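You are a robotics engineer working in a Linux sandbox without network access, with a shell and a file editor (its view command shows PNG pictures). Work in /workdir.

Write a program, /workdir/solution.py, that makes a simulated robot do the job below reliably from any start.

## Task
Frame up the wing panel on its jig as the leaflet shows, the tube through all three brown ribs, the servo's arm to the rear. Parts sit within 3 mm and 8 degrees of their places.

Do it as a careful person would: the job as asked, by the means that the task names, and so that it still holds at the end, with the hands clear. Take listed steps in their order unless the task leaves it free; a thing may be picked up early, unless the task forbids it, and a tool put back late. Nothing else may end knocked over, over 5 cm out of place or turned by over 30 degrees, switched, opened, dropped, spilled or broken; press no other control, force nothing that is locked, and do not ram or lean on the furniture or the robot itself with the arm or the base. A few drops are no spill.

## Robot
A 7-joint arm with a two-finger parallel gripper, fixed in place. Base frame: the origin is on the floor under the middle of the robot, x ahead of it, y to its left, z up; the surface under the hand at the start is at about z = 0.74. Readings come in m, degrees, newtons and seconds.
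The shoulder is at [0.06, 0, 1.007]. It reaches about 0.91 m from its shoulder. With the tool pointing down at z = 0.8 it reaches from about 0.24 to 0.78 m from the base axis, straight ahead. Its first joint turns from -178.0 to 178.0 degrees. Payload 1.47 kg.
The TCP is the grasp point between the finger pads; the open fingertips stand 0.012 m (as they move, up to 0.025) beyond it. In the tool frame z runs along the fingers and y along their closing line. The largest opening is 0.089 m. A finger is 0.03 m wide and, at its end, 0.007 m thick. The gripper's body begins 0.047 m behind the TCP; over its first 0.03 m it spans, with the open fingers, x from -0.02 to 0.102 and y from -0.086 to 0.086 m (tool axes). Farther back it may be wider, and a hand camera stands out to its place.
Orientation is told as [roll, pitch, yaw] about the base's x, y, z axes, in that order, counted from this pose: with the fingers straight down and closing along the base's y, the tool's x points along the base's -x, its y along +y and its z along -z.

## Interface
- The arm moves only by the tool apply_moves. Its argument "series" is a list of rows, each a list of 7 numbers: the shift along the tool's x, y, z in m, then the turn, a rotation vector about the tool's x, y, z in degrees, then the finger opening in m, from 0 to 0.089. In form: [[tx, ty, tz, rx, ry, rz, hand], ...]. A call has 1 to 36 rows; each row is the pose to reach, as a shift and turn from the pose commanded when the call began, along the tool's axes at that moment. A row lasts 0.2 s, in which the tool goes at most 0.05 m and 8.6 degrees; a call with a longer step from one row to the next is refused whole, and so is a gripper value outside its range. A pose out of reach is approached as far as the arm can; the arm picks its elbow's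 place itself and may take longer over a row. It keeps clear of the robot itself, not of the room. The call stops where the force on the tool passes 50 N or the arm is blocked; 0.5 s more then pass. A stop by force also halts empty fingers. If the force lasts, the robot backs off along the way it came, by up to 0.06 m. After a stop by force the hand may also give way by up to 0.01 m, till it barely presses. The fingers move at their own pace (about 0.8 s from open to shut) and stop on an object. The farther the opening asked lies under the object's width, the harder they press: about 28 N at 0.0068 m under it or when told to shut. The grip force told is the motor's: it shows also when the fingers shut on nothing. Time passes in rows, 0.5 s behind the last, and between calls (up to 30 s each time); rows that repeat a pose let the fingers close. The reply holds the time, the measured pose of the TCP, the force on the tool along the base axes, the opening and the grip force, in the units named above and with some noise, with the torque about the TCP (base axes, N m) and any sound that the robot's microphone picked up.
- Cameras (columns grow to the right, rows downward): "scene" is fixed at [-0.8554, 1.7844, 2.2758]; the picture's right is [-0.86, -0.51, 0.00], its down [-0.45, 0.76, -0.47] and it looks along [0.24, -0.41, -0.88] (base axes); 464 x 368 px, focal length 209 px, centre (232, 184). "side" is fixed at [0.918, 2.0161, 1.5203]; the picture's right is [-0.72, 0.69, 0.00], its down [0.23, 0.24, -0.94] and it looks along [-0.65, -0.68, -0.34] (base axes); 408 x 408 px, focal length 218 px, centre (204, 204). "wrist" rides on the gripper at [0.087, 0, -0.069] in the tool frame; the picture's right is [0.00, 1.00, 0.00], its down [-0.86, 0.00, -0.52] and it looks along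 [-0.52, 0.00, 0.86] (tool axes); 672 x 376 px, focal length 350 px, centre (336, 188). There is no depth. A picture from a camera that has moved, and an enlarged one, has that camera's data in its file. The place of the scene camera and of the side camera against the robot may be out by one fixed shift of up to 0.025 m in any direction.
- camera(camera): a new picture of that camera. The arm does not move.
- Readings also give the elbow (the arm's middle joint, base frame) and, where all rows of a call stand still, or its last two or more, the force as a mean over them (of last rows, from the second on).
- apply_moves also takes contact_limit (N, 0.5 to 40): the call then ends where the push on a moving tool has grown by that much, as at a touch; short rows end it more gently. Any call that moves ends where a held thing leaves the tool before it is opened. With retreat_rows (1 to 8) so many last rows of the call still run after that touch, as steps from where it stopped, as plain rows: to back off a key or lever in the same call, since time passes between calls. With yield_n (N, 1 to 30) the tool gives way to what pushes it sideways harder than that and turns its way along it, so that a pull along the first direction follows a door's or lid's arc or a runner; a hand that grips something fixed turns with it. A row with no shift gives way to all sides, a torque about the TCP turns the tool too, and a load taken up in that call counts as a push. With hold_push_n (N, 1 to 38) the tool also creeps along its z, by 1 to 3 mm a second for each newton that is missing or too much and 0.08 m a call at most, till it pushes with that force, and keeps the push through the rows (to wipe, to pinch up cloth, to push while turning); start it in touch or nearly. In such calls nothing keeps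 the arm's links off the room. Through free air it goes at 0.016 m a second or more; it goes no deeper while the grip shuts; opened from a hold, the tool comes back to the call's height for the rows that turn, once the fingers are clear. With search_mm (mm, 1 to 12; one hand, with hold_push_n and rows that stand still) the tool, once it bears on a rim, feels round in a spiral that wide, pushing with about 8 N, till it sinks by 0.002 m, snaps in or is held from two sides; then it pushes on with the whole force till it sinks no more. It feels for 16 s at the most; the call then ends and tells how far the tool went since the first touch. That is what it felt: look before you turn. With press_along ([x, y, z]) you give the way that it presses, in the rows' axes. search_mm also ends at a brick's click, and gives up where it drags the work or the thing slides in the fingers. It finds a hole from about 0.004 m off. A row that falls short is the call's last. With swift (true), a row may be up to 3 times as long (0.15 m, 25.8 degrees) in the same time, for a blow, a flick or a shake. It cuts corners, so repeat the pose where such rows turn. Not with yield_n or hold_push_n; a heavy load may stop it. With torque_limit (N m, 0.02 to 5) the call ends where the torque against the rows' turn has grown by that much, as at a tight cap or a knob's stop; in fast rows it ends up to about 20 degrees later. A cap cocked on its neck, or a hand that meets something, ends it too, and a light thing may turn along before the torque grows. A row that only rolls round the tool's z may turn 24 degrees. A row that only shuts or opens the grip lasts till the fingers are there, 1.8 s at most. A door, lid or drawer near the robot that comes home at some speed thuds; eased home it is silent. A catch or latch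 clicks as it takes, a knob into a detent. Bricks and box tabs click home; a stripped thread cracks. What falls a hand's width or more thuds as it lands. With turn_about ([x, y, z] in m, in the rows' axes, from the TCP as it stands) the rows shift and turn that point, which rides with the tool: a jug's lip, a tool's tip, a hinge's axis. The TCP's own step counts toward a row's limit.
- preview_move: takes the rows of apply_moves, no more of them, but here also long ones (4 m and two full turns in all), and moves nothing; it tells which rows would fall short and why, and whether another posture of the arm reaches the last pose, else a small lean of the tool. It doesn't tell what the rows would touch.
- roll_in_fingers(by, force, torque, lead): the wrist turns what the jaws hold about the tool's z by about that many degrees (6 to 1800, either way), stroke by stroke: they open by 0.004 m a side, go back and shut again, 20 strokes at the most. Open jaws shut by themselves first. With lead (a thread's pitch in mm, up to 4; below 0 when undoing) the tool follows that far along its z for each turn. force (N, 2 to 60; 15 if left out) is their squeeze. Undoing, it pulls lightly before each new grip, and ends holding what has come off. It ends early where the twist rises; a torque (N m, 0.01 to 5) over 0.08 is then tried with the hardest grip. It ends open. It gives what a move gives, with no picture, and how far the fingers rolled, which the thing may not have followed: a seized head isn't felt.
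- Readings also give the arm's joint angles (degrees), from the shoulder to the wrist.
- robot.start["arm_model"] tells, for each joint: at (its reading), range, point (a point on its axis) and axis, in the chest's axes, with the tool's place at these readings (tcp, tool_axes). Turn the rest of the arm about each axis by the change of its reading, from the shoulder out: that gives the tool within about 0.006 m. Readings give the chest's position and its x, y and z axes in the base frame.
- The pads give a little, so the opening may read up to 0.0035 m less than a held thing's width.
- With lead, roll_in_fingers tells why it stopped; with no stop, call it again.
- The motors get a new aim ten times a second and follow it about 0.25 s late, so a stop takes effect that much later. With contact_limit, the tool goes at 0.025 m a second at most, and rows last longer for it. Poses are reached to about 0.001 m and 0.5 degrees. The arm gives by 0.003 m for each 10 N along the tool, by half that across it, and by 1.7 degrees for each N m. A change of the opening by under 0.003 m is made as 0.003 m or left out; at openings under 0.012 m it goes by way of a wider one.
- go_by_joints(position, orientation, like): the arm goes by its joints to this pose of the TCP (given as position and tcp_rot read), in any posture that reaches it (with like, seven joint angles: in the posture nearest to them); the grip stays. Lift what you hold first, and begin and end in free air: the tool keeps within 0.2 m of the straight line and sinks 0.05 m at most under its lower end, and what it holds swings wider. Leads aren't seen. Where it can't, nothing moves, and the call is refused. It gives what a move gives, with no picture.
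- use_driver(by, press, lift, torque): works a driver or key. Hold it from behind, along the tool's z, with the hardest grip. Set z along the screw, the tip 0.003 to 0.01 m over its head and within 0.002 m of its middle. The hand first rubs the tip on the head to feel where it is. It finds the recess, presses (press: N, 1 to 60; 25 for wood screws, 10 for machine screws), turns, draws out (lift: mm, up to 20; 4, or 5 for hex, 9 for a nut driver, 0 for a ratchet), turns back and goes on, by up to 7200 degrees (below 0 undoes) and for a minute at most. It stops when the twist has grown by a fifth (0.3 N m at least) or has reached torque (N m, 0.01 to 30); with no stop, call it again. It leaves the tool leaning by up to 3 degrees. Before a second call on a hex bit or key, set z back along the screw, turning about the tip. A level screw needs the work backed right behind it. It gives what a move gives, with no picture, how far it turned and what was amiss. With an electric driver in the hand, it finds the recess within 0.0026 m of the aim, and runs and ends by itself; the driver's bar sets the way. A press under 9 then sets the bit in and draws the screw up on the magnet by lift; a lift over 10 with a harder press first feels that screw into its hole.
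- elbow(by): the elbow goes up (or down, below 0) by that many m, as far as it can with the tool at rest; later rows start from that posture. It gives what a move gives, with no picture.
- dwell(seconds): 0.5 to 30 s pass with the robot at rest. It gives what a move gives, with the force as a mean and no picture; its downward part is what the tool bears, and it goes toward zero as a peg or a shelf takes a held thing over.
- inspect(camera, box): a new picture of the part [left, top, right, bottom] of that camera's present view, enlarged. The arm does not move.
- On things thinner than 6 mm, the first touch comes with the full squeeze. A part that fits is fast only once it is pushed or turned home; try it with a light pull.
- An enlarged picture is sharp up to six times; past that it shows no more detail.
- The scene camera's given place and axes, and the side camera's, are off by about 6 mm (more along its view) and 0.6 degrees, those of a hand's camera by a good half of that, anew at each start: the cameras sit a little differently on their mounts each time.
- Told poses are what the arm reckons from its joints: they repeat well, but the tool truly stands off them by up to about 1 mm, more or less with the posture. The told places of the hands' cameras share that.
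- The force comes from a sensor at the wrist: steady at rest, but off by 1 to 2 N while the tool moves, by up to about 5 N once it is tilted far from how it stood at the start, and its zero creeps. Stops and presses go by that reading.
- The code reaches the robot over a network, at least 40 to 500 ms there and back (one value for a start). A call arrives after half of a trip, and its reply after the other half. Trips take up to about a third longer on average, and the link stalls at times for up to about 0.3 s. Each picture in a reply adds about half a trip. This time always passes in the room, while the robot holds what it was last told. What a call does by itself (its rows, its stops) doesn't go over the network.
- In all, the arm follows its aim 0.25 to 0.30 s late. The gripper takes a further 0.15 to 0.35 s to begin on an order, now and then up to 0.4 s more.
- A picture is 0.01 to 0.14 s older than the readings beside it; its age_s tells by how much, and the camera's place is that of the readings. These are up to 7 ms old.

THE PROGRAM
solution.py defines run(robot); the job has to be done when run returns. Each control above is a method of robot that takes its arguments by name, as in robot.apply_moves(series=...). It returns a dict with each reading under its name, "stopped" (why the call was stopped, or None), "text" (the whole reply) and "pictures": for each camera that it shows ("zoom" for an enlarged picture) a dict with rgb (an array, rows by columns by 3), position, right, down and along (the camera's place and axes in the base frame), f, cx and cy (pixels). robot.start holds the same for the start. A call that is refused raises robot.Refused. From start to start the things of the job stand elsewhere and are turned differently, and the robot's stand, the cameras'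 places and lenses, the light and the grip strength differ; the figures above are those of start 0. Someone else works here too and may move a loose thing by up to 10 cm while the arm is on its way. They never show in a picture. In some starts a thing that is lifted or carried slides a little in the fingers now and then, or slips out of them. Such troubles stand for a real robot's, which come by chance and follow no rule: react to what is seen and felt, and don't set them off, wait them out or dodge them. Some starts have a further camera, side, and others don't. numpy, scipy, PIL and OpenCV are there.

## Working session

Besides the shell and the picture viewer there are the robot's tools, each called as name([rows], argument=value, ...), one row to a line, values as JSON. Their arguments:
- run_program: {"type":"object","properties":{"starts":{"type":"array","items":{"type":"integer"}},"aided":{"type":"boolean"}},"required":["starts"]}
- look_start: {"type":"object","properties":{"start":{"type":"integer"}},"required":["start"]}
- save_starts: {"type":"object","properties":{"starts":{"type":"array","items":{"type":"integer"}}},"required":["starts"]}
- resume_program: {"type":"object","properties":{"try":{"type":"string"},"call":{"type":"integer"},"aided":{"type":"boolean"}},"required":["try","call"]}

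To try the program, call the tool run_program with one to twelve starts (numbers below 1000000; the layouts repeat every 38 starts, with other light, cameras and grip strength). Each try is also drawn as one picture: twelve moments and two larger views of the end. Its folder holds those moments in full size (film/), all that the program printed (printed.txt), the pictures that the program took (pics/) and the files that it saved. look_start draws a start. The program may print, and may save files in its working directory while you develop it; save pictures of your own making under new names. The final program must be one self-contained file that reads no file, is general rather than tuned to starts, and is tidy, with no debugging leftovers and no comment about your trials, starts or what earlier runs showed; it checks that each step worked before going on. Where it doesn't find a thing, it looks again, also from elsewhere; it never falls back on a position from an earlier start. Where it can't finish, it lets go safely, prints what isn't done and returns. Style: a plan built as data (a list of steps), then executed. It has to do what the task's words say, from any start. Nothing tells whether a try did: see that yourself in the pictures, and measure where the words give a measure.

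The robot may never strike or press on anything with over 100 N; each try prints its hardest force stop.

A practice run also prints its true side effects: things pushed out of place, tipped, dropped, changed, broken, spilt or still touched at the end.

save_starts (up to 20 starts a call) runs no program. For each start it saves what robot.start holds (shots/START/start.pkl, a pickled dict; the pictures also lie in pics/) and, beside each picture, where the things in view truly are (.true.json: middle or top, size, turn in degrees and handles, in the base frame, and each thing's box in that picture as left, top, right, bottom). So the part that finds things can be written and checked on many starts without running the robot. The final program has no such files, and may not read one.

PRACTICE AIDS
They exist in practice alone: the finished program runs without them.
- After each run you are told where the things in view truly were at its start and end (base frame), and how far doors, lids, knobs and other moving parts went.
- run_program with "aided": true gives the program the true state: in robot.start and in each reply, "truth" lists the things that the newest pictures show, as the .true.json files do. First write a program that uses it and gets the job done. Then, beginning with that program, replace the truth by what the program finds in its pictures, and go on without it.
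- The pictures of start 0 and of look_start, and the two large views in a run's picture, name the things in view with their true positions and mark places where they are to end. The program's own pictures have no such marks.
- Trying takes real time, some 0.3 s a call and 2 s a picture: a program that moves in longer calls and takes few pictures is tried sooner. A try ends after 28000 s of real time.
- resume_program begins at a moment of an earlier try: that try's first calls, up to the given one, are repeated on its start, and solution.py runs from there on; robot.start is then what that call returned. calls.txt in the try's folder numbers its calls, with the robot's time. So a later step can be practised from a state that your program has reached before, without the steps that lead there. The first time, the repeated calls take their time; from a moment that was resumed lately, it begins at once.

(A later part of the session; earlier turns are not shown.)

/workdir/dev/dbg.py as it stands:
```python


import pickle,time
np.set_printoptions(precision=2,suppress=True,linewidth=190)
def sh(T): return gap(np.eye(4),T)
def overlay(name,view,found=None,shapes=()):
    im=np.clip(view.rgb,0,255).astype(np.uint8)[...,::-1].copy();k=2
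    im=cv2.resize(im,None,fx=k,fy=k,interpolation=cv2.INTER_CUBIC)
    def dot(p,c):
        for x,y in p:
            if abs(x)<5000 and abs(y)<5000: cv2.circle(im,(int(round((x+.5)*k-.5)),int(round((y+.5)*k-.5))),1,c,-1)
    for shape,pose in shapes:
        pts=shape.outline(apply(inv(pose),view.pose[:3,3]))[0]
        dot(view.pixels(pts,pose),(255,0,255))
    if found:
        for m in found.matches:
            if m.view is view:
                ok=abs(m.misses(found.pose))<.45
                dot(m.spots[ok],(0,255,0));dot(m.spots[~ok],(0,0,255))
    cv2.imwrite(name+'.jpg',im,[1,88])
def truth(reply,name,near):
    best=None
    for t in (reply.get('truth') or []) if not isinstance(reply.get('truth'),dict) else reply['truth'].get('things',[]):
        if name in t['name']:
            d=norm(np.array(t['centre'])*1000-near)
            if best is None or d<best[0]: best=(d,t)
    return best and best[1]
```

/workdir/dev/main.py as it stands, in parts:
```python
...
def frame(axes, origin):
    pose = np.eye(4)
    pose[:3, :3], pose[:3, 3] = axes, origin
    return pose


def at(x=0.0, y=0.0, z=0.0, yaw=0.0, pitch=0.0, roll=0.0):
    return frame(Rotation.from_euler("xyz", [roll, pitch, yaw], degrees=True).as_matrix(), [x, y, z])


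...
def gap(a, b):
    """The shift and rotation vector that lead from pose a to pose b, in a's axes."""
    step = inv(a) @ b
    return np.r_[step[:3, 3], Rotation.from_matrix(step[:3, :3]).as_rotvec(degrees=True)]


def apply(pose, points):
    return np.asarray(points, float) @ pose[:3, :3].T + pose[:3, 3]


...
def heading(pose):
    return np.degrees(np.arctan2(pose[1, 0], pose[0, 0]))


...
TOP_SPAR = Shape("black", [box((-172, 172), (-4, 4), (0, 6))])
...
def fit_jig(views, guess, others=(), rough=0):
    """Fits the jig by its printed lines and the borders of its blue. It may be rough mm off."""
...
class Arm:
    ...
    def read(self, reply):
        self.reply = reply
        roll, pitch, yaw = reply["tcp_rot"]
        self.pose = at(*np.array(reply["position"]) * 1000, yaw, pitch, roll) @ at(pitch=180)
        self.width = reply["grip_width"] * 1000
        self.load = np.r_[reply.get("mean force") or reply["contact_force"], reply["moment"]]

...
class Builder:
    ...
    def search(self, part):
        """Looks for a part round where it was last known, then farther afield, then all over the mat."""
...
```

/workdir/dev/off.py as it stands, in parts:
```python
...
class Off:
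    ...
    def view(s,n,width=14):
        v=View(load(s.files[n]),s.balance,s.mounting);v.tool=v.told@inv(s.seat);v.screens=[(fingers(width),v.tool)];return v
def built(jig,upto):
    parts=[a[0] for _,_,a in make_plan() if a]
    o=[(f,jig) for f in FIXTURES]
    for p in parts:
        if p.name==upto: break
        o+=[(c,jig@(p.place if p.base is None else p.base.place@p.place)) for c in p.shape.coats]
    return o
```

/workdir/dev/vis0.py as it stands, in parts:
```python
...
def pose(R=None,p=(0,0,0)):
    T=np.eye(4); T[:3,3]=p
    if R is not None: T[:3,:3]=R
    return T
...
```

```bash
cd /workdir/dev; cat > h3.py <<'E'
exec(open('/workdir/dev/off.py').read())
def nums(s): return [float(x) for x in re.findall(r'-?\d+\.?\d*',s)]
for st in (307,311,310,309,313,314,308,316):
    run=f'030_start{st}';o=Off(run);L=open(f'/workdir/runs/{run}/log.txt').read().split('\n')
    i=[k for k,l in enumerate(L) if l.startswith('   AT top spar')][0]
    k=[k for k in range(i,len(L)) if 'fit[sight]' in L[k]][0];n=int(re.search(r' n(\d+)',L[k])[1])
    print(run,len(o.files),L[k][:70],[l for l in L[k:] if l.startswith('   AT')][0][28:70])
    oth=built(o.jig,'top spar')
    for m in range(n-5,n+6):
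        if m>=len(o.files): break
        v=o.view(m,14);t=inv(o.jig)@v.tool
        if t[1,3]<-270 and abs(heading(t))<10: continue
        f=fit_jig([v],o.jig,oth+[(TOP_SPAR,o.jig@at(-36,0,19,-90))])
        ny=sum((abs(apply(frame(inv(o.jig)[:3,:3]@v.pose[:3,:3],0),np.c_[q.normals,0*q.scales]))[:,1]>.5).sum() for q in f.matches)
        print('  ',m,t[:3,3].round(),round(heading(t)),'%.2f %d ny %d'%(f.share,f.count,ny),gap(o.jig,f.pose)[:3])
E
python3 h3.py
```

```text
030_start307 171    fit[sight] n140 0.72 49 [-0.    1.08 -0.   -0.    0.   -0.08]  3 [-37.17   1.94  19.2   -0.06   0.03 -90.
   136 [-240. -252.   76.] 0 0.00 0 ny 0 [ 0. -0. -0.]
   137 [ -21. -251.   75.] 0 1.00 44 ny 30 [ 0.11  0.07 -0.05]
   140 [-19.  22.  74.] -90 0.95 79 ny 0 [-0.31 -0.   -0.96]
   141 [-76. 222.  76.] -90 0.97 65 ny 54 [-0.67 -0.13 -1.63]
   142 [  4. 222.  75.] -90 1.00 89 ny 65 [-0.98 -0.06 -0.95]
   143 [ 4.  2. 76.] -90 0.99 75 ny 13 [-0.25 -0.19 -1.11]
   144 [-76.   2.  74.] -90 0.98 43 ny 1 [-0.21  0.67 -0.85]
   145 [-36. 174. 141.] 0 1.00 84 ny 31 [ 0.14 -0.42 -0.23]
030_start311 210    fit[sight] n140 0.78 39 [-0.   -0.35 -0.    0.    0.    0.15]  9 [-36.94  -2.67  19.64  -0.03   0.03 -90.
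   136 [-242. -255.   75.] 0 0.00 0 ny 0 [0. 0. 0.]
   137 [ -21. -256.   74.] 0 1.00 51 ny 34 [-0.16 -0.19  0.05]
   140 [-24.  19.  74.] -90 1.00 70 ny 0 [-0.21  0.    0.06]
   141 [-78. 219.  76.] -90 1.00 48 ny 36 [0.09 0.06 0.01]
   142 [  2. 220.  76.] -90 1.00 71 ny 44 [-0.05  0.22  0.32]
   143 [ 3. -0. 76.] -90 1.00 79 ny 0 [-0.39 -0.   -0.34]
   144 [-78.  -0.  75.] -89 1.00 55 ny 0 [-0.3  -0.    0.21]
   145 [-40. 166. 140.] 0 0.99 87 ny 34 [-0.03 -0.27 -0.24]
030_start310 176    fit[sight] n158 0.79 49 [-0.    0.73 -0.   -0.    0.    0.04]  6 [-37.08   2.27  19.45  -0.04   0.05 -90.
   154 [-240. -252.   75.] 0 0.00 0 ny 0 [0. 0. 0.]
   155 [ -19. -252.   76.] 0 1.00 51 ny 34 [0.1  0.36 0.02]
   158 [-20.  21.  73.] -90 1.00 69 ny 0 [-0.24 -0.   -0.29]
   159 [-75. 222.  75.] -90 1.00 66 ny 55 [-0.05  0.04 -0.83]
   160 [  5. 222.  76.] -90 1.00 66 ny 45 [-0.1   0.04  0.12]
   161 [ 6.  2. 77.] -90 1.00 67 ny 0 [-0.13 -0.   -0.27]
   162 [-75.   2.  76.] -90 1.00 57 ny 0 [-0.11 -0.   -0.01]
   163 [-40. 172. 141.] 0 0.97 86 ny 33 [-0.27 -0.5  -0.23]
030_start309 145    fit[sight] n140 0.73 41 [-0.   -0.2  -0.   -0.    0.   -0.09]  8 [-37.04  -1.51  19.05  -0.03   0.02 -90.
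   136 [-243. -254.   74.] 0 0.00 0 ny 0 [0. 0. 0.]
   137 [ -22. -255.   75.] 0 0.91 51 ny 33 [0.14 0.44 0.02]
   140 [-22.  19.  73.] -90 0.88 95 ny 0 [-0.75 -0.   -0.97]
   141 [-78. 221.  76.] -90 0.98 51 ny 35 [-1.04  0.12 -0.29]
   142 [  2. 220.  75.] -90 1.00 70 ny 44 [-0.85 -0.   -0.19]
   143 [ 1. -0. 74.] -90 1.00 96 ny 0 [-0.73 -0.   -0.78]
   144 [-78.   1.  75.] -90 1.00 96 ny 0 [-1.   -0.   -0.61]
030_start313 151    fit[sight] n146 0.92 47 [-0.    0.59 -0.   -0.    0.    0.03]  6 [-36.72   1.44  19.19  -0.01   0.23 -90.
   142 [-240. -253.   75.] 0 0.00 0 ny 0 [0. 0. 0.]
   143 [ -19. -254.   76.] 0 1.00 50 ny 33 [-0.34  0.95 -0.26]
   146 [-21.  21.  74.] -90 1.00 62 ny 0 [-0.2   0.   -0.84]
   147 [-76. 221.  76.] -90 0.97 61 ny 51 [ 0.11 -0.17 -1.27]
   148 [  6. 221.  75.] -90 1.00 86 ny 64 [-0.29 -0.24 -0.58]
   149 [ 5.  2. 76.] -90 0.99 76 ny 11 [-0.21  0.37 -0.92]
   150 [-76.   2.  75.] -90 1.00 45 ny 0 [ 0.01  0.   -0.7 ]
030_start314 145    fit[sight] n140 0.90 46 [-0.   -0.06 -0.   -0.    0.   -0.12]  1 [-35.89   1.04  19.22   0.11  -0.03 -90.
   136 [-239. -254.   75.] 0 0.00 0 ny 0 [0. 0. 0.]
   137 [ -20. -255.   75.] 0 1.00 57 ny 35 [ 0.1  -0.25 -0.67]
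   140 [-20.  21.  73.] -90 1.00 68 ny 0 [ 0.23 -0.   -0.69]
   141 [-74. 221.  75.] -90 0.94 62 ny 55 [-0.43 -0.19 -0.94]
   142 [  6. 220.  75.] -90 0.95 83 ny 66 [-0.13 -0.56 -0.47]
   143 [ 5.  1. 74.] -90 1.00 75 ny 11 [ 0.04  1.4  -0.89]
   144 [-74.   0.  75.] -90 1.00 54 ny 2 [ 0.18  1.22 -1.05]
030_start308 167    fit[sight] n149 0.84 43 [-0.    0.2   0.   -0.   -0.    0.04]  5 [-37.13  -2.21  19.21   0.     0.1  -90.
   145 [-242. -254.   76.] 0 0.00 0 ny 0 [0. 0. 0.]
   146 [ -23. -253.   75.] 0 1.00 50 ny 34 [-0.26  0.69  0.3 ]
   149 [-22.  19.  75.] -90 1.00 69 ny 0 [-0.23  0.    0.01]
   150 [-78. 220.  76.] -90 0.98 56 ny 37 [-0.5  -0.02  0.26]
   151 [  3. 220.  76.] -90 1.00 75 ny 44 [-0.78  0.25 -0.17]
   152 [ 1.  0. 77.] -90 1.00 70 ny 0 [-0.35 -0.   -0.12]
   153 [-78.   1.  76.] -90 1.00 57 ny 0 [-0.37  0.    0.03]
   154 [-44. 171. 138.] 0 0.74 147 ny 102 [0.49 0.01 1.43]
030_start316 145    fit[sight] n140 0.78 40 [-0.   -0.38 -0.    0.    0.   -0.11]  2 [-37.    -0.52  19.34  -0.03   0.27 -90.
   136 [-240. -255.   76.] 0 0.00 0 ny 0 [0. 0. 0.]
   137 [ -19. -255.   76.] 0 1.00 86 ny 65 [ 0.46 -0.72 -0.81]
   140 [-20.  20.  74.] -90 0.99 82 ny 0 [ 0.75 -0.   -0.71]
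   141 [-75. 219.  75.] -90 1.00 67 ny 55 [ 0.71 -0.1  -1.93]
   142 [  7. 218.  76.] -90 0.86 83 ny 67 [ 0.45 -0.7  -0.21]
   143 [ 5. -1. 75.] -90 1.00 88 ny 0 [ 0.63  0.   -0.78]
   144 [-74.  -1.  75.] -90 1.00 50 ny 0 [ 0.73 -0.   -0.54]
```

View /workdir/runs/030_start311/v153_take_0.jpg

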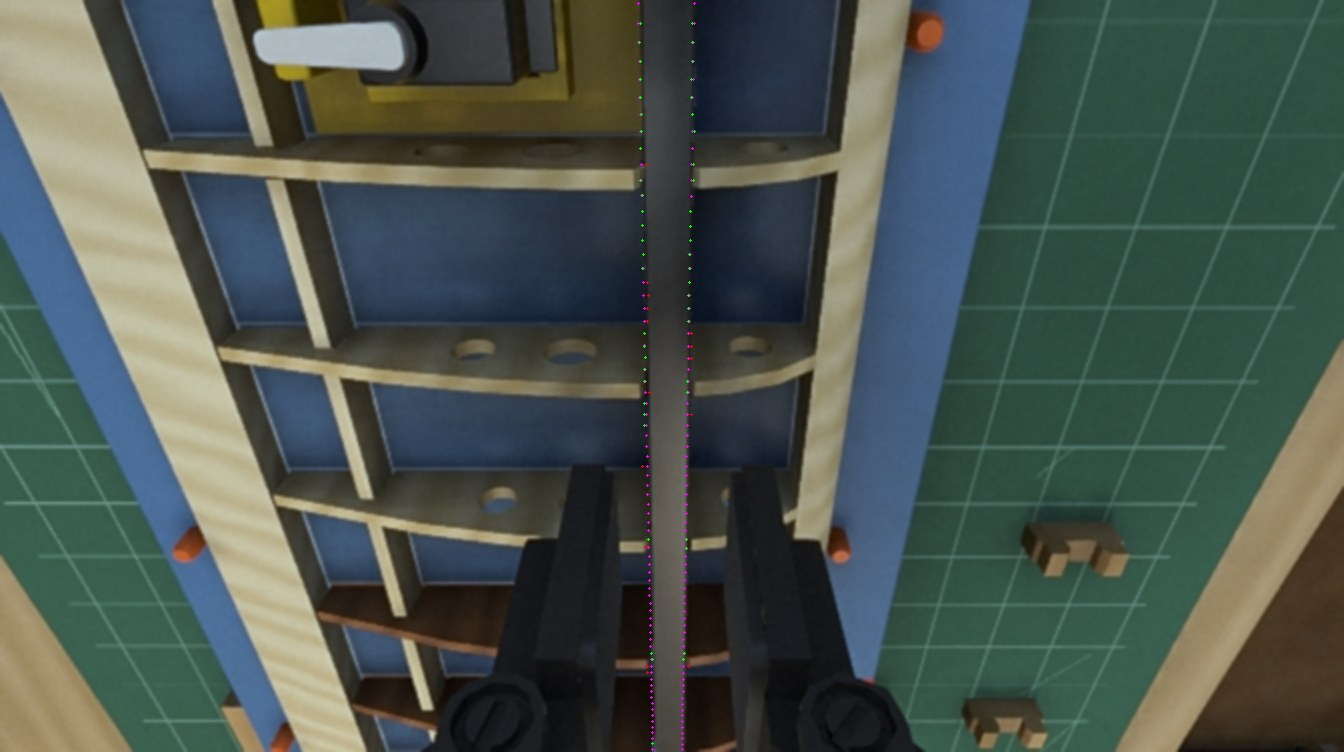

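```bash
cd /workdir; grep -h 'fit\[take\]' runs/0{28,29,30}*/log.txt | awk '{print $3}' | sort -n | head -30 | tr '\n' ' '; grep -B3 -h 'not where it was' runs/0{2,3}*/log.txt | grep 'fit\[take' | cut -c1-80
```

```text
0.32 0.33 0.36 0.36 0.39 0.42 0.43 0.44 0.47 0.48 0.48 0.49 0.53 0.55 0.57 0.58 0.58 0.59 0.59 0.66 0.68 0.71 0.71 0.71 0.72 0.72 0.76 0.76 0.77 0.77    fit[take] n153 0.36 51 [-0.    0.35  0.   -0.    0.    0.06] 
   fit[take] n166 0.36 51 [ 0.   -0.78 -0.    0.    0.    0.62] 
   fit[take] n179 0.33 48 [ 0.    0.46 -0.   -0.    0.    0.01] 
   fit[take] n192 0.32 45 [-0.    0.23 -0.   -0.    0.01 -0.25] 
   fit[take] n205 0.39 49 [ 0.   -0.46 -0.01 -0.   -0.02 -0.01] 
```

```bash
cd /workdir/dev; wc -l src/*; cat src/50_job.py
```

```text
   72 src/10_geom.py
  212 src/20_shapes.py
  300 src/30_vision.py
  144 src/40_arm.py
  583 src/50_job.py
 1311 total


# ---------------------------------------------------------------- the job

TABLE = 740         # about the height of the table in the base frame
FRONT = (-170, -10)  # the middle of the free strip of the mat, where the loose parts lie
TRIES = 6
FALLEN = 42         # a part that is rolled by more than this counts as fallen over


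@dataclass(eq=False)
class Part:
    name: str
    shape: Shape
    home: np.ndarray     # where the kit's racks hold it, in the jig's frame; None if it has no rack of its own
    place: np.ndarray    # where it belongs, in the jig's frame or in that of its base
    holds: list          # where on it the fingertips may meet, with y as their closing line; the best first
    width: float         # what the pads have between them
    lookouts: list = ((-10, -40), (-10, 40))  # from over where, relative to its middle, it is looked at
    way: list = ()       # the poses, relative to its place, by which it comes down to its guides
    feelers: list = ((0, 0),)  # the offsets at which it is offered to them
    strokes: list = ()   # how far it is rubbed to and fro where it sticks on their rim
    press: float = 7     # the most force that it gets, in N
    seated: float = 2.5  # if it seems to be borne no higher than this over its place, it is let go and looked at
    short: float = 2.5   # how far over a hold the fingertips may come to a stop
    leeway: float = 2.2  # how far from its place it may be seen to sit
    base: "Part" = None

    def __eq__(self, other):
        """A part stays the same one, however it is to be held and wherever it is to go."""
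        return isinstance(other, Part) and self.name == other.name

    def __hash__(self):
        return hash(self.name)

    @property
    def long(self):
        return self.shape.size[0] > 200

    @property
    def loose(self):
        return self.shape in (MOUNT, SERVO)


class Builder:
    def __init__(self, robot, parts):
        self.arm = Arm(robot)
        self.eye = Eye(self.arm)
        self.jig = None
        self.lying = {part: part.home for part in parts}  # where each part was last known, in the jig's frame
        self.held = None                                  # the pose of the held part in the tool's frame
        self.fumbles = Counter()                          # how often each hold on a part has failed

    # ---- getting to know the bench

    def find_jig(self):
        """Looks from the start, then from above each blue patch, then round the table."""
        view = self.eye.view(self.arm.robot.start["pictures"]["wrist"])
        lookouts = [apply(at(yaw=yaw), (520, 0, 0))[:2] for yaw in (0, -40, 40, -80, 80)]
        _, middle = spot_jig(view, TABLE - 2 * MAT)
        for _ in range(10):
            if middle is None and not lookouts:
                break
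            x, y = lookouts.pop(0) if middle is None else middle
            self.arm.swing(self.eye.stance((x, y, TABLE), 400, np.degrees(np.arctan2(y, x)), -20))
            view = self.eye.look()
            pose, seen = spot_jig(view, TABLE - 2 * MAT)
            if pose is not None:
                self.jig = pose
                return
            middle = seen if seen is not None and norm(seen - (x, y)) > 30 else None
        raise Trouble("the jig is not to be seen")

    def calibrate(self):
        """Finds the camera's seat and colour cast and the jig's pose from views of the jig all round."""
        sights, seats = [], []
        for y, distance, yaw, pitch in ((0, 270, 0, -25), (110, 190, 0, -10), (-110, 190, 0, -10), (0, 200, 0, -30),
                                        (0, 200, 0, 5), (0, 210, 90, -25), (0, 210, 90, 10), (0, 210, -90, 10),
                                        (0, 210, -90, -25)):
            self.arm.swing(self.eye.stance(apply(self.jig, (0, y, 0)), distance, heading(self.jig) + yaw, pitch))
            view = self.eye.look()
            seats.append(gap(self.eye.seat, inv(self.arm.pose) @ view.told))
            found = fit_jig([view], self.jig, rough=12)
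            if found.share > 0.7:
                sights.append((view, inv(view.pose) @ found.pose))
                self.jig = found.pose
        if len(sights) < 6:
            raise Trouble("the jig's plan cannot be made out")

        def misses(step):
            jig = self.jig @ twist(step[6:])
            return np.concatenate([gap(jig, view.told @ twist(step) @ seen) * (1, 1, 1, 5, 5, 5)
                                   for view, seen in sights])

        step = np.zeros(12)
        for width in (20, 1):
            step = solve(misses, (5, 5, 5, 1, 1, 1) * 2, step, width)
        self.jig = self.jig @ twist(step[6:])
        self.eye.mounting = twist(step)
        self.eye.seat = self.eye.seat @ twist(np.mean(seats, 0))
        view, seen = sights[0]
        bare = apply(view.pose @ seen, [(x, y - 20, 0) for x in (-50, 10, 45, 70) for y in STATIONS[:-1]])
        blue = np.median(view.sample(view.rgb, bare[view.clear(bare, [])]), 0) / JIG_BLUE
        self.eye.balance = blue.mean() / blue

    def sort_ribs(self):
        """Tells the brown ribs in the racks from the pale ones."""
        racks = [at(*rack, MAT) for rack in RIB_RACKS]
        points, _ = RIB.skin(200, np.random.default_rng(0))
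        tints = [[] for _ in racks]
        for spots in ([(-100, 300), (30, 300)], [(-100, 230), (30, 230)], [(-100, 360), (30, 360)]):
            for view in self.overlook(spots):
                for tint, rack in zip(tints, racks):
                    seen = apply(self.jig @ rack, points)
                    seen = seen[view.clear(seen, []) & view.sample(view.shows("wood"), seen)]
                    tint += [g / (r + 1) for r, g, _ in view.sample(view.rgb, seen)]
            paleness = np.array([np.median(tint) if len(tint) > 30 else np.nan for tint in tints])
            ranked = np.sort(paleness)
            if np.isfinite(ranked[-1]) and ranked[3] - ranked[2] > 0.08:
                for tone, slots in (("brown", paleness <= ranked[2]), ("pale", paleness > ranked[2])):
                    ribs = [part for part in self.lying if part.name.startswith(tone)]
                    self.lying.update(zip(ribs, np.array(racks)[slots]))
                return
        raise Trouble("the racks do not show three brown ribs and six pale ones")

    # ---- getting about

    def others(self, part):
        """The (solid, pose) of all that is known to be on the bench besides this part."""
        return [(fixture, self.jig) for fixture in FIXTURES] + [
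            (coat, self.jig @ pose) for other, pose in self.lying.items() if other != part and pose is not None
            for coat in other.shape.coats]

    def headroom(self, part=None):
        """A height over the jig that is well clear of all but this part."""
        tops = [apply(pose, coat.corners)[:, 2].max() for other, pose in self.lying.items()
                if other != part and pose is not None for coat in other.shape.coats]
        return max(20, *tops) + 16

    def aloft(self, tool, height):
        """This pose of the tool, raised or lowered till the fingertips are that high over the jig."""
        tips = apply(inv(self.jig) @ tool, (0, 0, finger_length(self.arm.opening)))
        return at(z=height - tips[2]) @ tool

    def cruise(self, tool, height=None, **options):
        """Goes up, over and down to this pose of the tool, with the fingertips at least that high on the way."""
        height = height or max(48, self.headroom())
        if self.aloft(self.arm.pose, height)[2, 3] > self.arm.pose[2, 3] + 3:
            self.arm.go(self.aloft(self.arm.pose, height), pace=12, rest=0)
        if self.aloft(tool, height)[2, 3] > tool[2, 3] + 3:
            self.arm.travel(self.aloft(tool, height), **options)
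            self.arm.go(tool, pace=12)
        else:
            self.arm.travel(tool, **options)

    def carry(self, part, pose):
        """Lifts the held part and carries it gently to over this pose."""
        height = self.headroom(part) + part.holds[0][2, 3]
        self.arm.rise(12, pace=4, rest=0)
        self.cruise(self.aloft(pose @ inv(self.held), height), height, pace=12, turn=4)

    # ---- finding parts

    def hover(self, spot):
        """Goes to where the camera has a wide view round this spot of the mat."""
        target = apply(self.jig, (*np.clip(spot, (-220, -380), (130, 380)), MAT))
        self.cruise(self.arm.within_reach(self.eye.stance(target, 240, heading(self.jig), -12, above=10)), 90)

    def overlook(self, spots):
        """Wide pictures from over these spots."""
        views = []
        for spot in spots:
            self.hover(spot)
            views.append(self.eye.look())
        return views

    def survey(self, part, pose):
        """Close pictures of a part from either side."""
        spot = pose @ at(*part.shape.middle)
        yaw = heading(spot) if not part.loose else heading(self.jig)
        yaw += 180 * (abs(self.arm.wrist_turn(at(*spot[:3, 3], yaw) @ DOWN)) > 120)
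        views = []
        for x, y in part.lookouts:
            tool = self.aloft(at(*spot[:3, 3], yaw) @ at(x, y) @ DOWN, max(48, self.headroom()))
            self.cruise(self.arm.within_reach(tool))
            views.append(self.eye.look())
        return views

    def measure(self, part, *guesses):
        """Fits a part in close pictures, from the best of these guesses. Gives its pose, or None."""
        shape, others = part.shape, self.others(part)
        self.lying[part] = inv(self.jig) @ guesses[0]
        views = self.survey(part, guesses[0])
        found = max((fit_shape(views, shape, guess, slack(shape, 2.5, 0.01 if shape in BARS else 4), (4, 2, 1, 0.7),
                               others, at(*shape.middle)) for guess in guesses), key=lambda found: found.worth)
        askew = shape in PLATES and 12 < abs(roll_of(found.pose)) < 50
        if found.share < (0.72 if askew else 0.55) or found.count < 30:
            return None
        self.lying[part] = inv(fit_jig(views, self.jig, [*others, (shape, found.pose)]).pose) @ found.pose
        return found.pose

    def search(self, part):
        """Looks for a part round where it was last known, then farther afield, then all over the mat."""
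        shape, others, last = part.shape, self.others(part), self.lying[part]
        near = np.array(FRONT if last is None else last[:2, 3])
        for spots in (near + [(-35, -80), (35, -80), (35, 80), (-35, 80)],
                      near + [(-90, 170), (-90, 0), (-90, -170), (90, -170), (90, 0), (90, 170)],
                      [(-140, -300), (50, -300), (50, -100), (-140, -100), (-140, 100), (50, 100), (50, 300), (-140, 300)]):
            views = self.overlook(spots)
            poses = [pose for pose in hunt(views, shape, self.jig, others)
                     if part.loose or pose[:3, 0] @ (self.jig @ last)[:3, 0] > 0]
            fits = [fit_shape(views, shape, pose, slack(shape, 4, 12), (4, 2, 1, 0.7), others, at(*shape.middle))
                    for pose in poses]
            best = max(fits, key=lambda found: found.worth, default=None)
            if best and best.share > 0.4:
                level = shape is TUBE or shape in BARS and abs(roll_of(best.pose)) < 20
                guess = unrolled(best.pose, shape.middle) if level else best.pose
                pose = self.measure(part, guess, *[guess @ shape.turned(yaw=180)] * part.loose)
                if pose is not None:
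                    return pose
        raise Trouble("it is not to be seen")

    def find_ends(self, part, pose):
        """Looks along the whole of a long part, which may have been taken for a stretch of itself."""
        shape = part.shape
        spots = apply(inv(self.jig) @ pose, [(x, 0, 0) for x in (-170, -60, 60, 170)])[:, :2]
        spots += apply(at(yaw=heading(inv(self.jig) @ pose)), (0, 30, 0))[:2]
        views = self.overlook(spots)
        pose = pose @ at(lengthwise(views, shape, pose, self.jig, self.others(part)))
        if shape in PLATES and abs(roll_of(pose)) > FALLEN:
            pose = max(pose, pose @ shape.turned(roll=180), key=lambda side: roughness(views, shape, side))
        again = self.measure(part, *[pose @ at(shift) for shift in (0, 6, -6, 12, -12, 18, -18)])
        return pose if again is None else again

    def locate(self, part):
        pose = None if self.lying[part] is None else self.measure(part, self.jig @ self.lying[part])
        return self.search(part) if pose is None else pose

    def place_of(self, part):
        if part.base is None:
            return part.place
        base = self.lying[part.base]
        return at(*base[:2, 3], 0, heading(base)) @ part.place

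    def error(self, part):
        """How far a part's middle lies from its place, or its turn, with 8 degrees counting as 3 mm."""
        middle = at(*part.shape.middle)
        off = gap(self.place_of(part) @ middle, self.lying[part] @ middle)
        return max(norm(off[:3]), norm(off[3:]) * 3 / 8)

    # ---- taking parts

    def clashes(self, part, tool, opening):
        """How many points of the open fingers would be inside something else."""
        points = [(x, side * (opening / 2 + out), finger_length(part.width) - up)
                  for x, side, up in product(np.linspace(-15, 15, 13), (-1, 1), range(0, 30, 5))
                  for out in np.arange(0, 8 if up < 9 else 15, 2.5)]
        return sum(other.contains(apply(inv(place) @ tool, points)).sum() for other, place in self.others(part))

    def hand(self, part, pose, hold, lean):
        """The tool's pose for this hold on a part, and the part's pose in the tool's frame."""
        spot = pose @ hold
        if abs(roll_of(spot)) < 6:
            spot = unrolled(spot)
        if part.loose and abs(spot[2, 0]) < 0.07:
            spot = at(*spot[:3, 3], heading(spot), 0, roll_of(spot))
        hand = at(z=15 * abs(np.sin(np.radians(lean))), pitch=-lean) @ DOWN @ at(z=-finger_length(part.width))
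        return spot @ hand, inv(hold @ hand)

    def grasp(self, part, pose, then):
        """The rank of the hold, the lean and the opening that suit a part at this pose, which is to go to then."""
        options = []
        for (rank, hold), room in product(enumerate(part.holds), (11, 5)):
            leans = (lean for lean in range(30) if self.arm.reaches(at(z=60) @ self.hand(part, pose, hold, lean)[0]))
            lean = next(leans, 0)
            tool, held = self.hand(part, pose, hold, lean)
            turn = max(abs(self.arm.wrist_turn(tool)), abs(self.arm.wrist_turn(then @ inv(held))))
            cost = 5 * self.clashes(part, tool, part.width + room) + rank - room / 2 + max(turn - 120, 0) / 5
            options.append((cost + 20 * self.fumbles[part, rank], rank, lean, part.width + room))
        return min(options)[1:]

    def take(self, part, pose):
        """Shuts the fingers on a part, after a last look from just over it."""
< truncated lines 291-300 >
        tool, held = self.hand(part, last.pose, hold, lean)
        if arm.move(tool @ at(z=-6), pace=5, contact_limit=6):
            arm.move(tool, pace=2, contact_limit=6)
        x, _, z, _, pitch, _ = gap(arm.pose, tool)
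        if z > part.short:
            raise Trouble("the fingers met something on the way down")
        arm.grip(SHUT)
        arm.wait()
        if abs(arm.width - part.width) > 1.5:
            raise Trouble("the fingers did not get hold of it")
        self.held = at(x, 0, z, pitch=pitch) @ held
        self.fumbles[part, rank] -= 1

    # ---- putting parts in

    def sight(self, part):
        """Carries the held part to beside its place and sees both from there. Gives the place in the base frame."""
        aside = at(y=45 if part.shape is MOUNT else 15)
        self.carry(part, self.jig @ self.place_of(part) @ aside)
        self.arm.wait()
        self.arm.tare()
        view, others = self.eye.look(), self.others(part)
        spread = (0.5 if part.loose else 0.01, 0.7, 0.01, 0.01, 0.01, 0.5)
        found = fit_shape([view], part.shape, view.tool @ self.held, spread, (2, 1, 0.7), others, part.holds[0])
        self.held = inv(view.tool) @ found.pose
        return fit_jig([view], self.jig, [*others, (part.shape, found.pose)]).pose @ self.place_of(part)

    def sink(self, part, pose):
        """Lowers the held part to pose, giving way sideways, till something bears it. Tells how high it stays."""
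        arm, goal = self.arm, (pose @ inv(self.held))[:3, 3]
        for _ in range(40):
            left, push = goal - arm.pose[:3, 3], arm.push()
            if push[2] > min(part.press, 5 + 2 * (left[2] < -2)) or left[2] > 5:
                break
            aside = 0.15 * push[:2] if norm(push) > 1 else 0.6 * left[:2]
            arm.nudge((*aside, -2 if push[2] < 0.3 * part.press else -1.2))
        arm.relax()
        return -left[2]

    def stroke(self, part, pose):
        """Slides the held part to pose on what bears it. Tells whether it "drops", is "blocked" or "arrives"."""
        arm, goal = self.arm, (pose @ inv(self.held))[:3, 3]
        for _ in range(24):
            left, push = goal - arm.pose[:3, 3], arm.push()
            way = unit(left[:2])
            if left[2] > 1.2:
                return "drops"
            if norm(left[:2]) < 0.6:
                return "arrives"
            if push[:2] @ way < -part.press:
                break
            arm.nudge((*(1.2 * way), np.clip(0.4 * (push[2] - 0.7 * part.press), -2, 1)))
        return "blocked"

    def rub(self, part, pose):
        """Rubs the held part to and fro about pose. Tells whether it "drops", is "caught" from two sides or "free"."""
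        for x, y in part.strokes:
            there = self.stroke(part, pose @ at(x, y))
            back = there if there == "drops" else self.stroke(part, pose @ at(-x, -y))
            if back == "drops":
                return "drops"
            if there == back == "blocked":
                self.arm.relax()
                return "caught"
        return "free"

    def settle(self, part, aim):
        """Works the held part down to aim. Tells whether it is inside its guides, where it can be left."""
        def here(height):
            return at(*((self.arm.pose @ self.held)[:2, 3] - aim[:2, 3]), height) @ aim

        height, outcome = self.sink(part, aim), "drops"
        for _ in range(3):
            if height > part.seated and outcome == "drops":
                outcome = self.rub(part, here(height))
                height = self.sink(part, here(0)) if outcome == "drops" else height
        return height <= part.seated or outcome != "free"

    def lower(self, part):
        """Sets the held part down into its guides. If it stands in them already, it is not lifted out."""
        arm, way = self.arm, part.way
        off = gap(self.place_of(part), self.lying[part])
        if norm(off[:2]) < 4 and off[2] < way[-1][2, 3] and norm(off[3:]) < 10:
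            place, way = arm.pose @ self.held @ inv(self.lying[part]) @ self.place_of(part), [at(z=off[2] + 2)]
            part = replace(part, seated=2.5)
        else:
            place = self.sight(part)
            arm.go(at(z=(arm.pose @ self.held)[2, 3] - place[2, 3]) @ place @ inv(self.held), pace=8, rest=0)
        for tries, offset in enumerate(part.feelers):
            aim = place @ at(*offset)
            if tries:
                arm.rise(2)
            for stop in way:
                if not arm.move(aim @ stop @ inv(self.held), pace=4, turn=4, rest=2, contact_limit=5):
                    break
            if self.settle(part, aim):
                self.held = inv(arm.pose) @ aim
                return
        raise Trouble("it does not go into its place")

    def thread(self, part):
        """Pushes the held tube through the root ribs, feeling about for a hole where its tip meets a rib."""
        arm, outside = self.arm, at(-104)
        depth, *aside = apply(inv(part.place) @ self.lying[part], (75, 0, 0)) - (75, 0, 0)
        if norm(aside) < 4 and depth > -100:
            place = arm.pose @ self.held @ inv(self.lying[part]) @ part.place
        else:
            place = self.sight(part)
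            start = place @ outside @ inv(self.held)
            arm.go(at(z=arm.pose[2, 3] - start[2, 3]) @ start, pace=12, rest=0)
            if not arm.move(place @ outside @ at(-6) @ inv(self.held), pace=5, contact_limit=5):
                raise Trouble("it met something on the way down")
            arm.go(start, pace=2)
        for offset in part.feelers:
            line = place @ at(0, *offset)
            depth = (inv(line) @ arm.pose @ self.held)[0, 3]
            for back in (2, 1):
                arm.go(line @ at(depth - back) @ inv(self.held), pace=2, rest=0)
            if arm.move(line @ inv(self.held), pace=2, contact_limit=5):
                return
        arm.go(place @ outside @ at(-4) @ inv(self.held), pace=4)
        raise Trouble("it does not go through the ribs")

    def set_down(self, part, pose):
        """Puts the held part down where it needs no guiding."""
        self.carry(part, self.jig @ pose)
        self.arm.wait()
        self.arm.tare()
        self.arm.move(at(z=3) @ self.jig @ pose @ inv(self.held), pace=4, rest=2, contact_limit=4)
        self.sink(part, self.jig @ pose)

    def let_go(self, part, room=7):
        """Opens the fingers and lifts them away. The part counts as lying where they left it."""
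        arm = self.arm
        if self.held is not None:
            self.lying[part] = inv(self.jig) @ arm.pose @ self.held
            self.held = None
        if arm.opening == SHUT:
            arm.grip(max(arm.width + room, 12))
        arm.go(arm.pose @ at(z=-25), pace=6, rest=0)

    def recover(self, part):
        """Frees the hand after a mishap: what it still holds goes back to where it came from."""
        arm, origin = self.arm, self.lying[part] if part.home is None else part.home
        if self.held is not None and arm.width > 1.2 and norm(gap(self.jig @ origin, arm.pose @ self.held)[:3]) > 12:
            try:
                self.set_down(part, origin)
            except Trouble as trouble:
                print(f"{part.name}: {trouble}")
        self.let_go(part)

    def turn_up(self, part, pose):
        """Lays the servo, which has fallen on its side, on the free mat, and turns it upright there by its lugs."""
        side, spot = np.sign(roll_of(pose)), at(*FRONT, MAT)
        upright = at(yaw=90 + 90 * side)
        flat = upright @ at(z=5.8, roll=90 * side)
        for holds, place in (([at(0, y, z, yaw) for z in (1.5, 5) for y in (9, 11) for yaw in (90, -90)], flat),
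                             ([at(0, 3, 15.2, -90, -62)], upright)):
            task = replace(part, holds=[inv(flat) @ hold for hold in holds], width=31.8, place=spot @ place, base=None)
            self.take(task, pose)
            self.set_down(task, task.place)
            self.let_go(task, 18)
            pose = self.locate(part)
            if norm(gap(self.jig @ task.place, pose)[3:]) > 30:
                raise Trouble("it did not stay as it was put down")
        return pose

    def tip_up(self, part, pose):
        """Lays a rib or spar that has fallen flat on an empty rack, and tips it off that between the open fingers."""
        arm, width = self.arm, part.shape.size[2]
        if part.long and roll_of(pose) < 0:
            pose = pose @ part.shape.turned(yaw=180)
        side = np.sign(roll_of(pose))
        racks, xs, balance = (SPAR_RACKS, (-26, -60, 40), 0.48 * width) if part.long else (RIB_RACKS, [-14], 9.6)
        holds = [at(x, -4.5 * side, width / 2, roll=-90 * side) @ at(yaw=yaw) for yaw in (0, 180) for x in xs]
        task = replace(part, holds=holds, width=width, short=5)
        middle, cage = balance - width / 2, width + 3
        taken = [spot[:2, 3] for other, spot in self.lying.items() if other != part and spot is not None]

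        def hindrance(rack):
            tool = self.jig @ at(*rack, MAT) @ at(xs[0], side * (middle + 5), 1) @ DOWN @ at(z=-finger_length(cage))
            return self.clashes(task, tool, cage + 12) + 1e4 * (norm(np.subtract(taken, rack), axis=1).min() < 10)

        rack = at(*min(racks, key=hindrance), MAT)
        task.place = rack @ at(0, side * balance, 11.5, roll=90 * side)
        self.take(task, pose @ part.shape.turned(roll=90 * side - roll_of(pose)))
        self.set_down(task, task.place)
        self.lying[part], self.held = task.place, None
        arm.grip(cage)
        arm.wait()
        arm.tare()
        arm.move(at(z=-12) @ arm.pose, pace=2, contact_limit=2)
        start, across = at(z=0.7) @ arm.pose, (self.jig @ rack)[:3, 1] * side
        self.lying[part] = rack @ at(0, side * 9.5)
        for brink in (middle + 11, 9.5, 9.5):
            arm.grip(cage)
            for centre in (brink, 12 - cage / 2, 9.5):
                arm.move(at(*across * (centre - middle)) @ start, pace=1.5, rest=3, contact_limit=6)
            arm.grip(SHUT)
            if arm.width < 5:
                break
        self.let_go(part)
        return self.locate(part)

    def install(self, part, put):
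        """Puts a part in its place and looks at it there, again and again till it sits."""
        for tries in range(TRIES + 1):
            try:
                pose = self.locate(part)
                if self.error(part) < (part.leeway if tries < TRIES else 3):
                    return
                if tries == TRIES:
                    break
                if part.long and (tries or norm(gap(part.home, self.lying[part])) > 3):
                    pose = self.find_ends(part, pose)
                if abs(roll_of(pose)) > FALLEN and part.shape is SERVO:
                    pose = self.turn_up(part, pose)
                if abs(roll_of(pose)) > FALLEN and part.shape in PLATES:
                    pose = self.tip_up(part, pose)
                if abs(roll_of(pose)) > FALLEN:
                    raise Trouble("it has fallen over")
                self.take(part, pose)
                put(self, part)
                self.let_go(part)
            except Trouble as trouble:
                print(f"{part.name}: {trouble}")
                self.recover(part)
        raise Trouble("it does not sit in its place")

    def withdraw(self):
        if self.jig is not None:
            self.hover((-10, 15))
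        self.arm.grip(OPEN)


def make_plan():
    """The steps in the leaflet's order: a name, a method of the Builder, and its arguments."""
    def strip(name, shape, home, place, tips, width, entry, seated=2.5):
        holds = [at(x, 0, tip) for tip in tips for x in (-20, 20, -60, 60, -100, 100)]
        strokes = [(0, 2), (0, 4)] if shape is TOP_SPAR else [(2, 0), (0, 2), (4, 0), (0, 3.5), (8, 0)]
        return Part(name, shape, home, place, holds, width, lookouts=[(-220, -40), (-220, 40), (0, 40), (0, -40)],
                    way=[at(z=entry + 3), at(z=entry + 1)], strokes=strokes, seated=seated), Builder.lower

    def rib(tone, station):
        holds = [at(x, 0, tip) for tip in (8, 11.5, 15, 18) for x in (3, -8, 14)]
        holds += [at(x, 0, tip) for x, tip in ((-55, 8), (55, 3), (-64, 8), (64, 3), (-70, 6), (70, 3))]
        return Part(f"{tone} rib at {station} mm", RIB, None, at(-4, station), holds, 3, way=[at(z=19), at(z=17)],
                    strokes=[(1.5, 0), (0, 1.5), (3, 0), (0, 2.5)], press=3.5, seated=20), Builder.lower

    tube = Part("tube", TUBE, at(-150, 110, -4, -90), at(-14, 140, 7.5, -90), [at(-62), at(-62, 0, 2)], 8,
                lookouts=[(-60, -40), (-60, 40), (10, 40)], feelers=[(0, 0), *circle(0, 0, 0.8, 6), *circle(0, 0, 1.6, 10)])
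    mount = Part("servo mount", MOUNT, None, at(*BAY),
                 [at(24.4, 0, tip, yaw) for tip in (14, 16.5) for yaw in (90, -90)], 5.6,
                 way=[at(0, -0.75, 36, roll=-30), at(0, -0.75, 17, roll=-30), at(z=11, roll=-10), at(z=5)],
                 feelers=[(0, 0), (0, 1.2), (0, -1.2), (1.2, 0), (-1.2, 0)], seated=6, leeway=2.7)
    servo = Part("servo", SERVO, None, at(-0.5, 0, 3),
                 [at(0, 0, tip, yaw) for tip in (13, 16.5, 20) for yaw in (0, 180)], 12, way=[at(z=13), at(z=11)],
                 feelers=[(0, 0), *circle(0, 0, 0.8, 4), (0, 0), *circle(0, 0, 1.4, 8)], seated=6, leeway=2.5, base=mount)
    parts = [
        strip("tall spar", TALL_SPAR, at(*SPAR_RACKS[0], MAT), at(-36, 0, 0, -90), (3, 7), 3, 11),
        strip("low spar", LOW_SPAR, at(*SPAR_RACKS[1], MAT), at(34, 0, 0, -90), (3, 6), 3, 11),
        *[rib("pale", station) for station in STATIONS[:2:-1]],
        *[rib("brown", station) for station in STATIONS[2::-1]],
        (tube, Builder.thread),
        (mount, Builder.lower),
        (servo, Builder.lower),
        strip("trailing edge", TRAILING_EDGE, at(-20, -374, -2), at(71.3, 0, 0, -90), (-2.2, 0.2), 26, 11, 3.3),
        strip("leading edge", LEADING_EDGE, at(-20, -328, -2), at(-71.9, 0, 0, -90), (1, 3), 11, 16),
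        strip("top spar", TOP_SPAR, at(-20, -294, -2), at(-36, 0, 19, -90), (-1, 1.5), 8, 7),
    ]
    return [("find the jig", Builder.find_jig, ()),
            ("measure the jig", Builder.calibrate, ()),
            ("sort the ribs", Builder.sort_ribs, ()),
            *[(f"put in the {part.name}", Builder.install, (part, put)) for part, put in parts],
            ("clear the hand", Builder.withdraw, ())]


def run(robot):
    plan = make_plan()
    builder = Builder(robot, [arguments[0] for _, _, arguments in plan if arguments])
    for done, (name, action, arguments) in enumerate(plan):
        try:
            action(builder, *arguments)
        except Trouble as trouble:
            print(f"Could not {name}: {trouble}.")
            print("Not done:", "; ".join(step[0] for step in plan[done:]))
            with suppress(Trouble):
                builder.withdraw()
            return
    print("The wing panel is framed up.")
```

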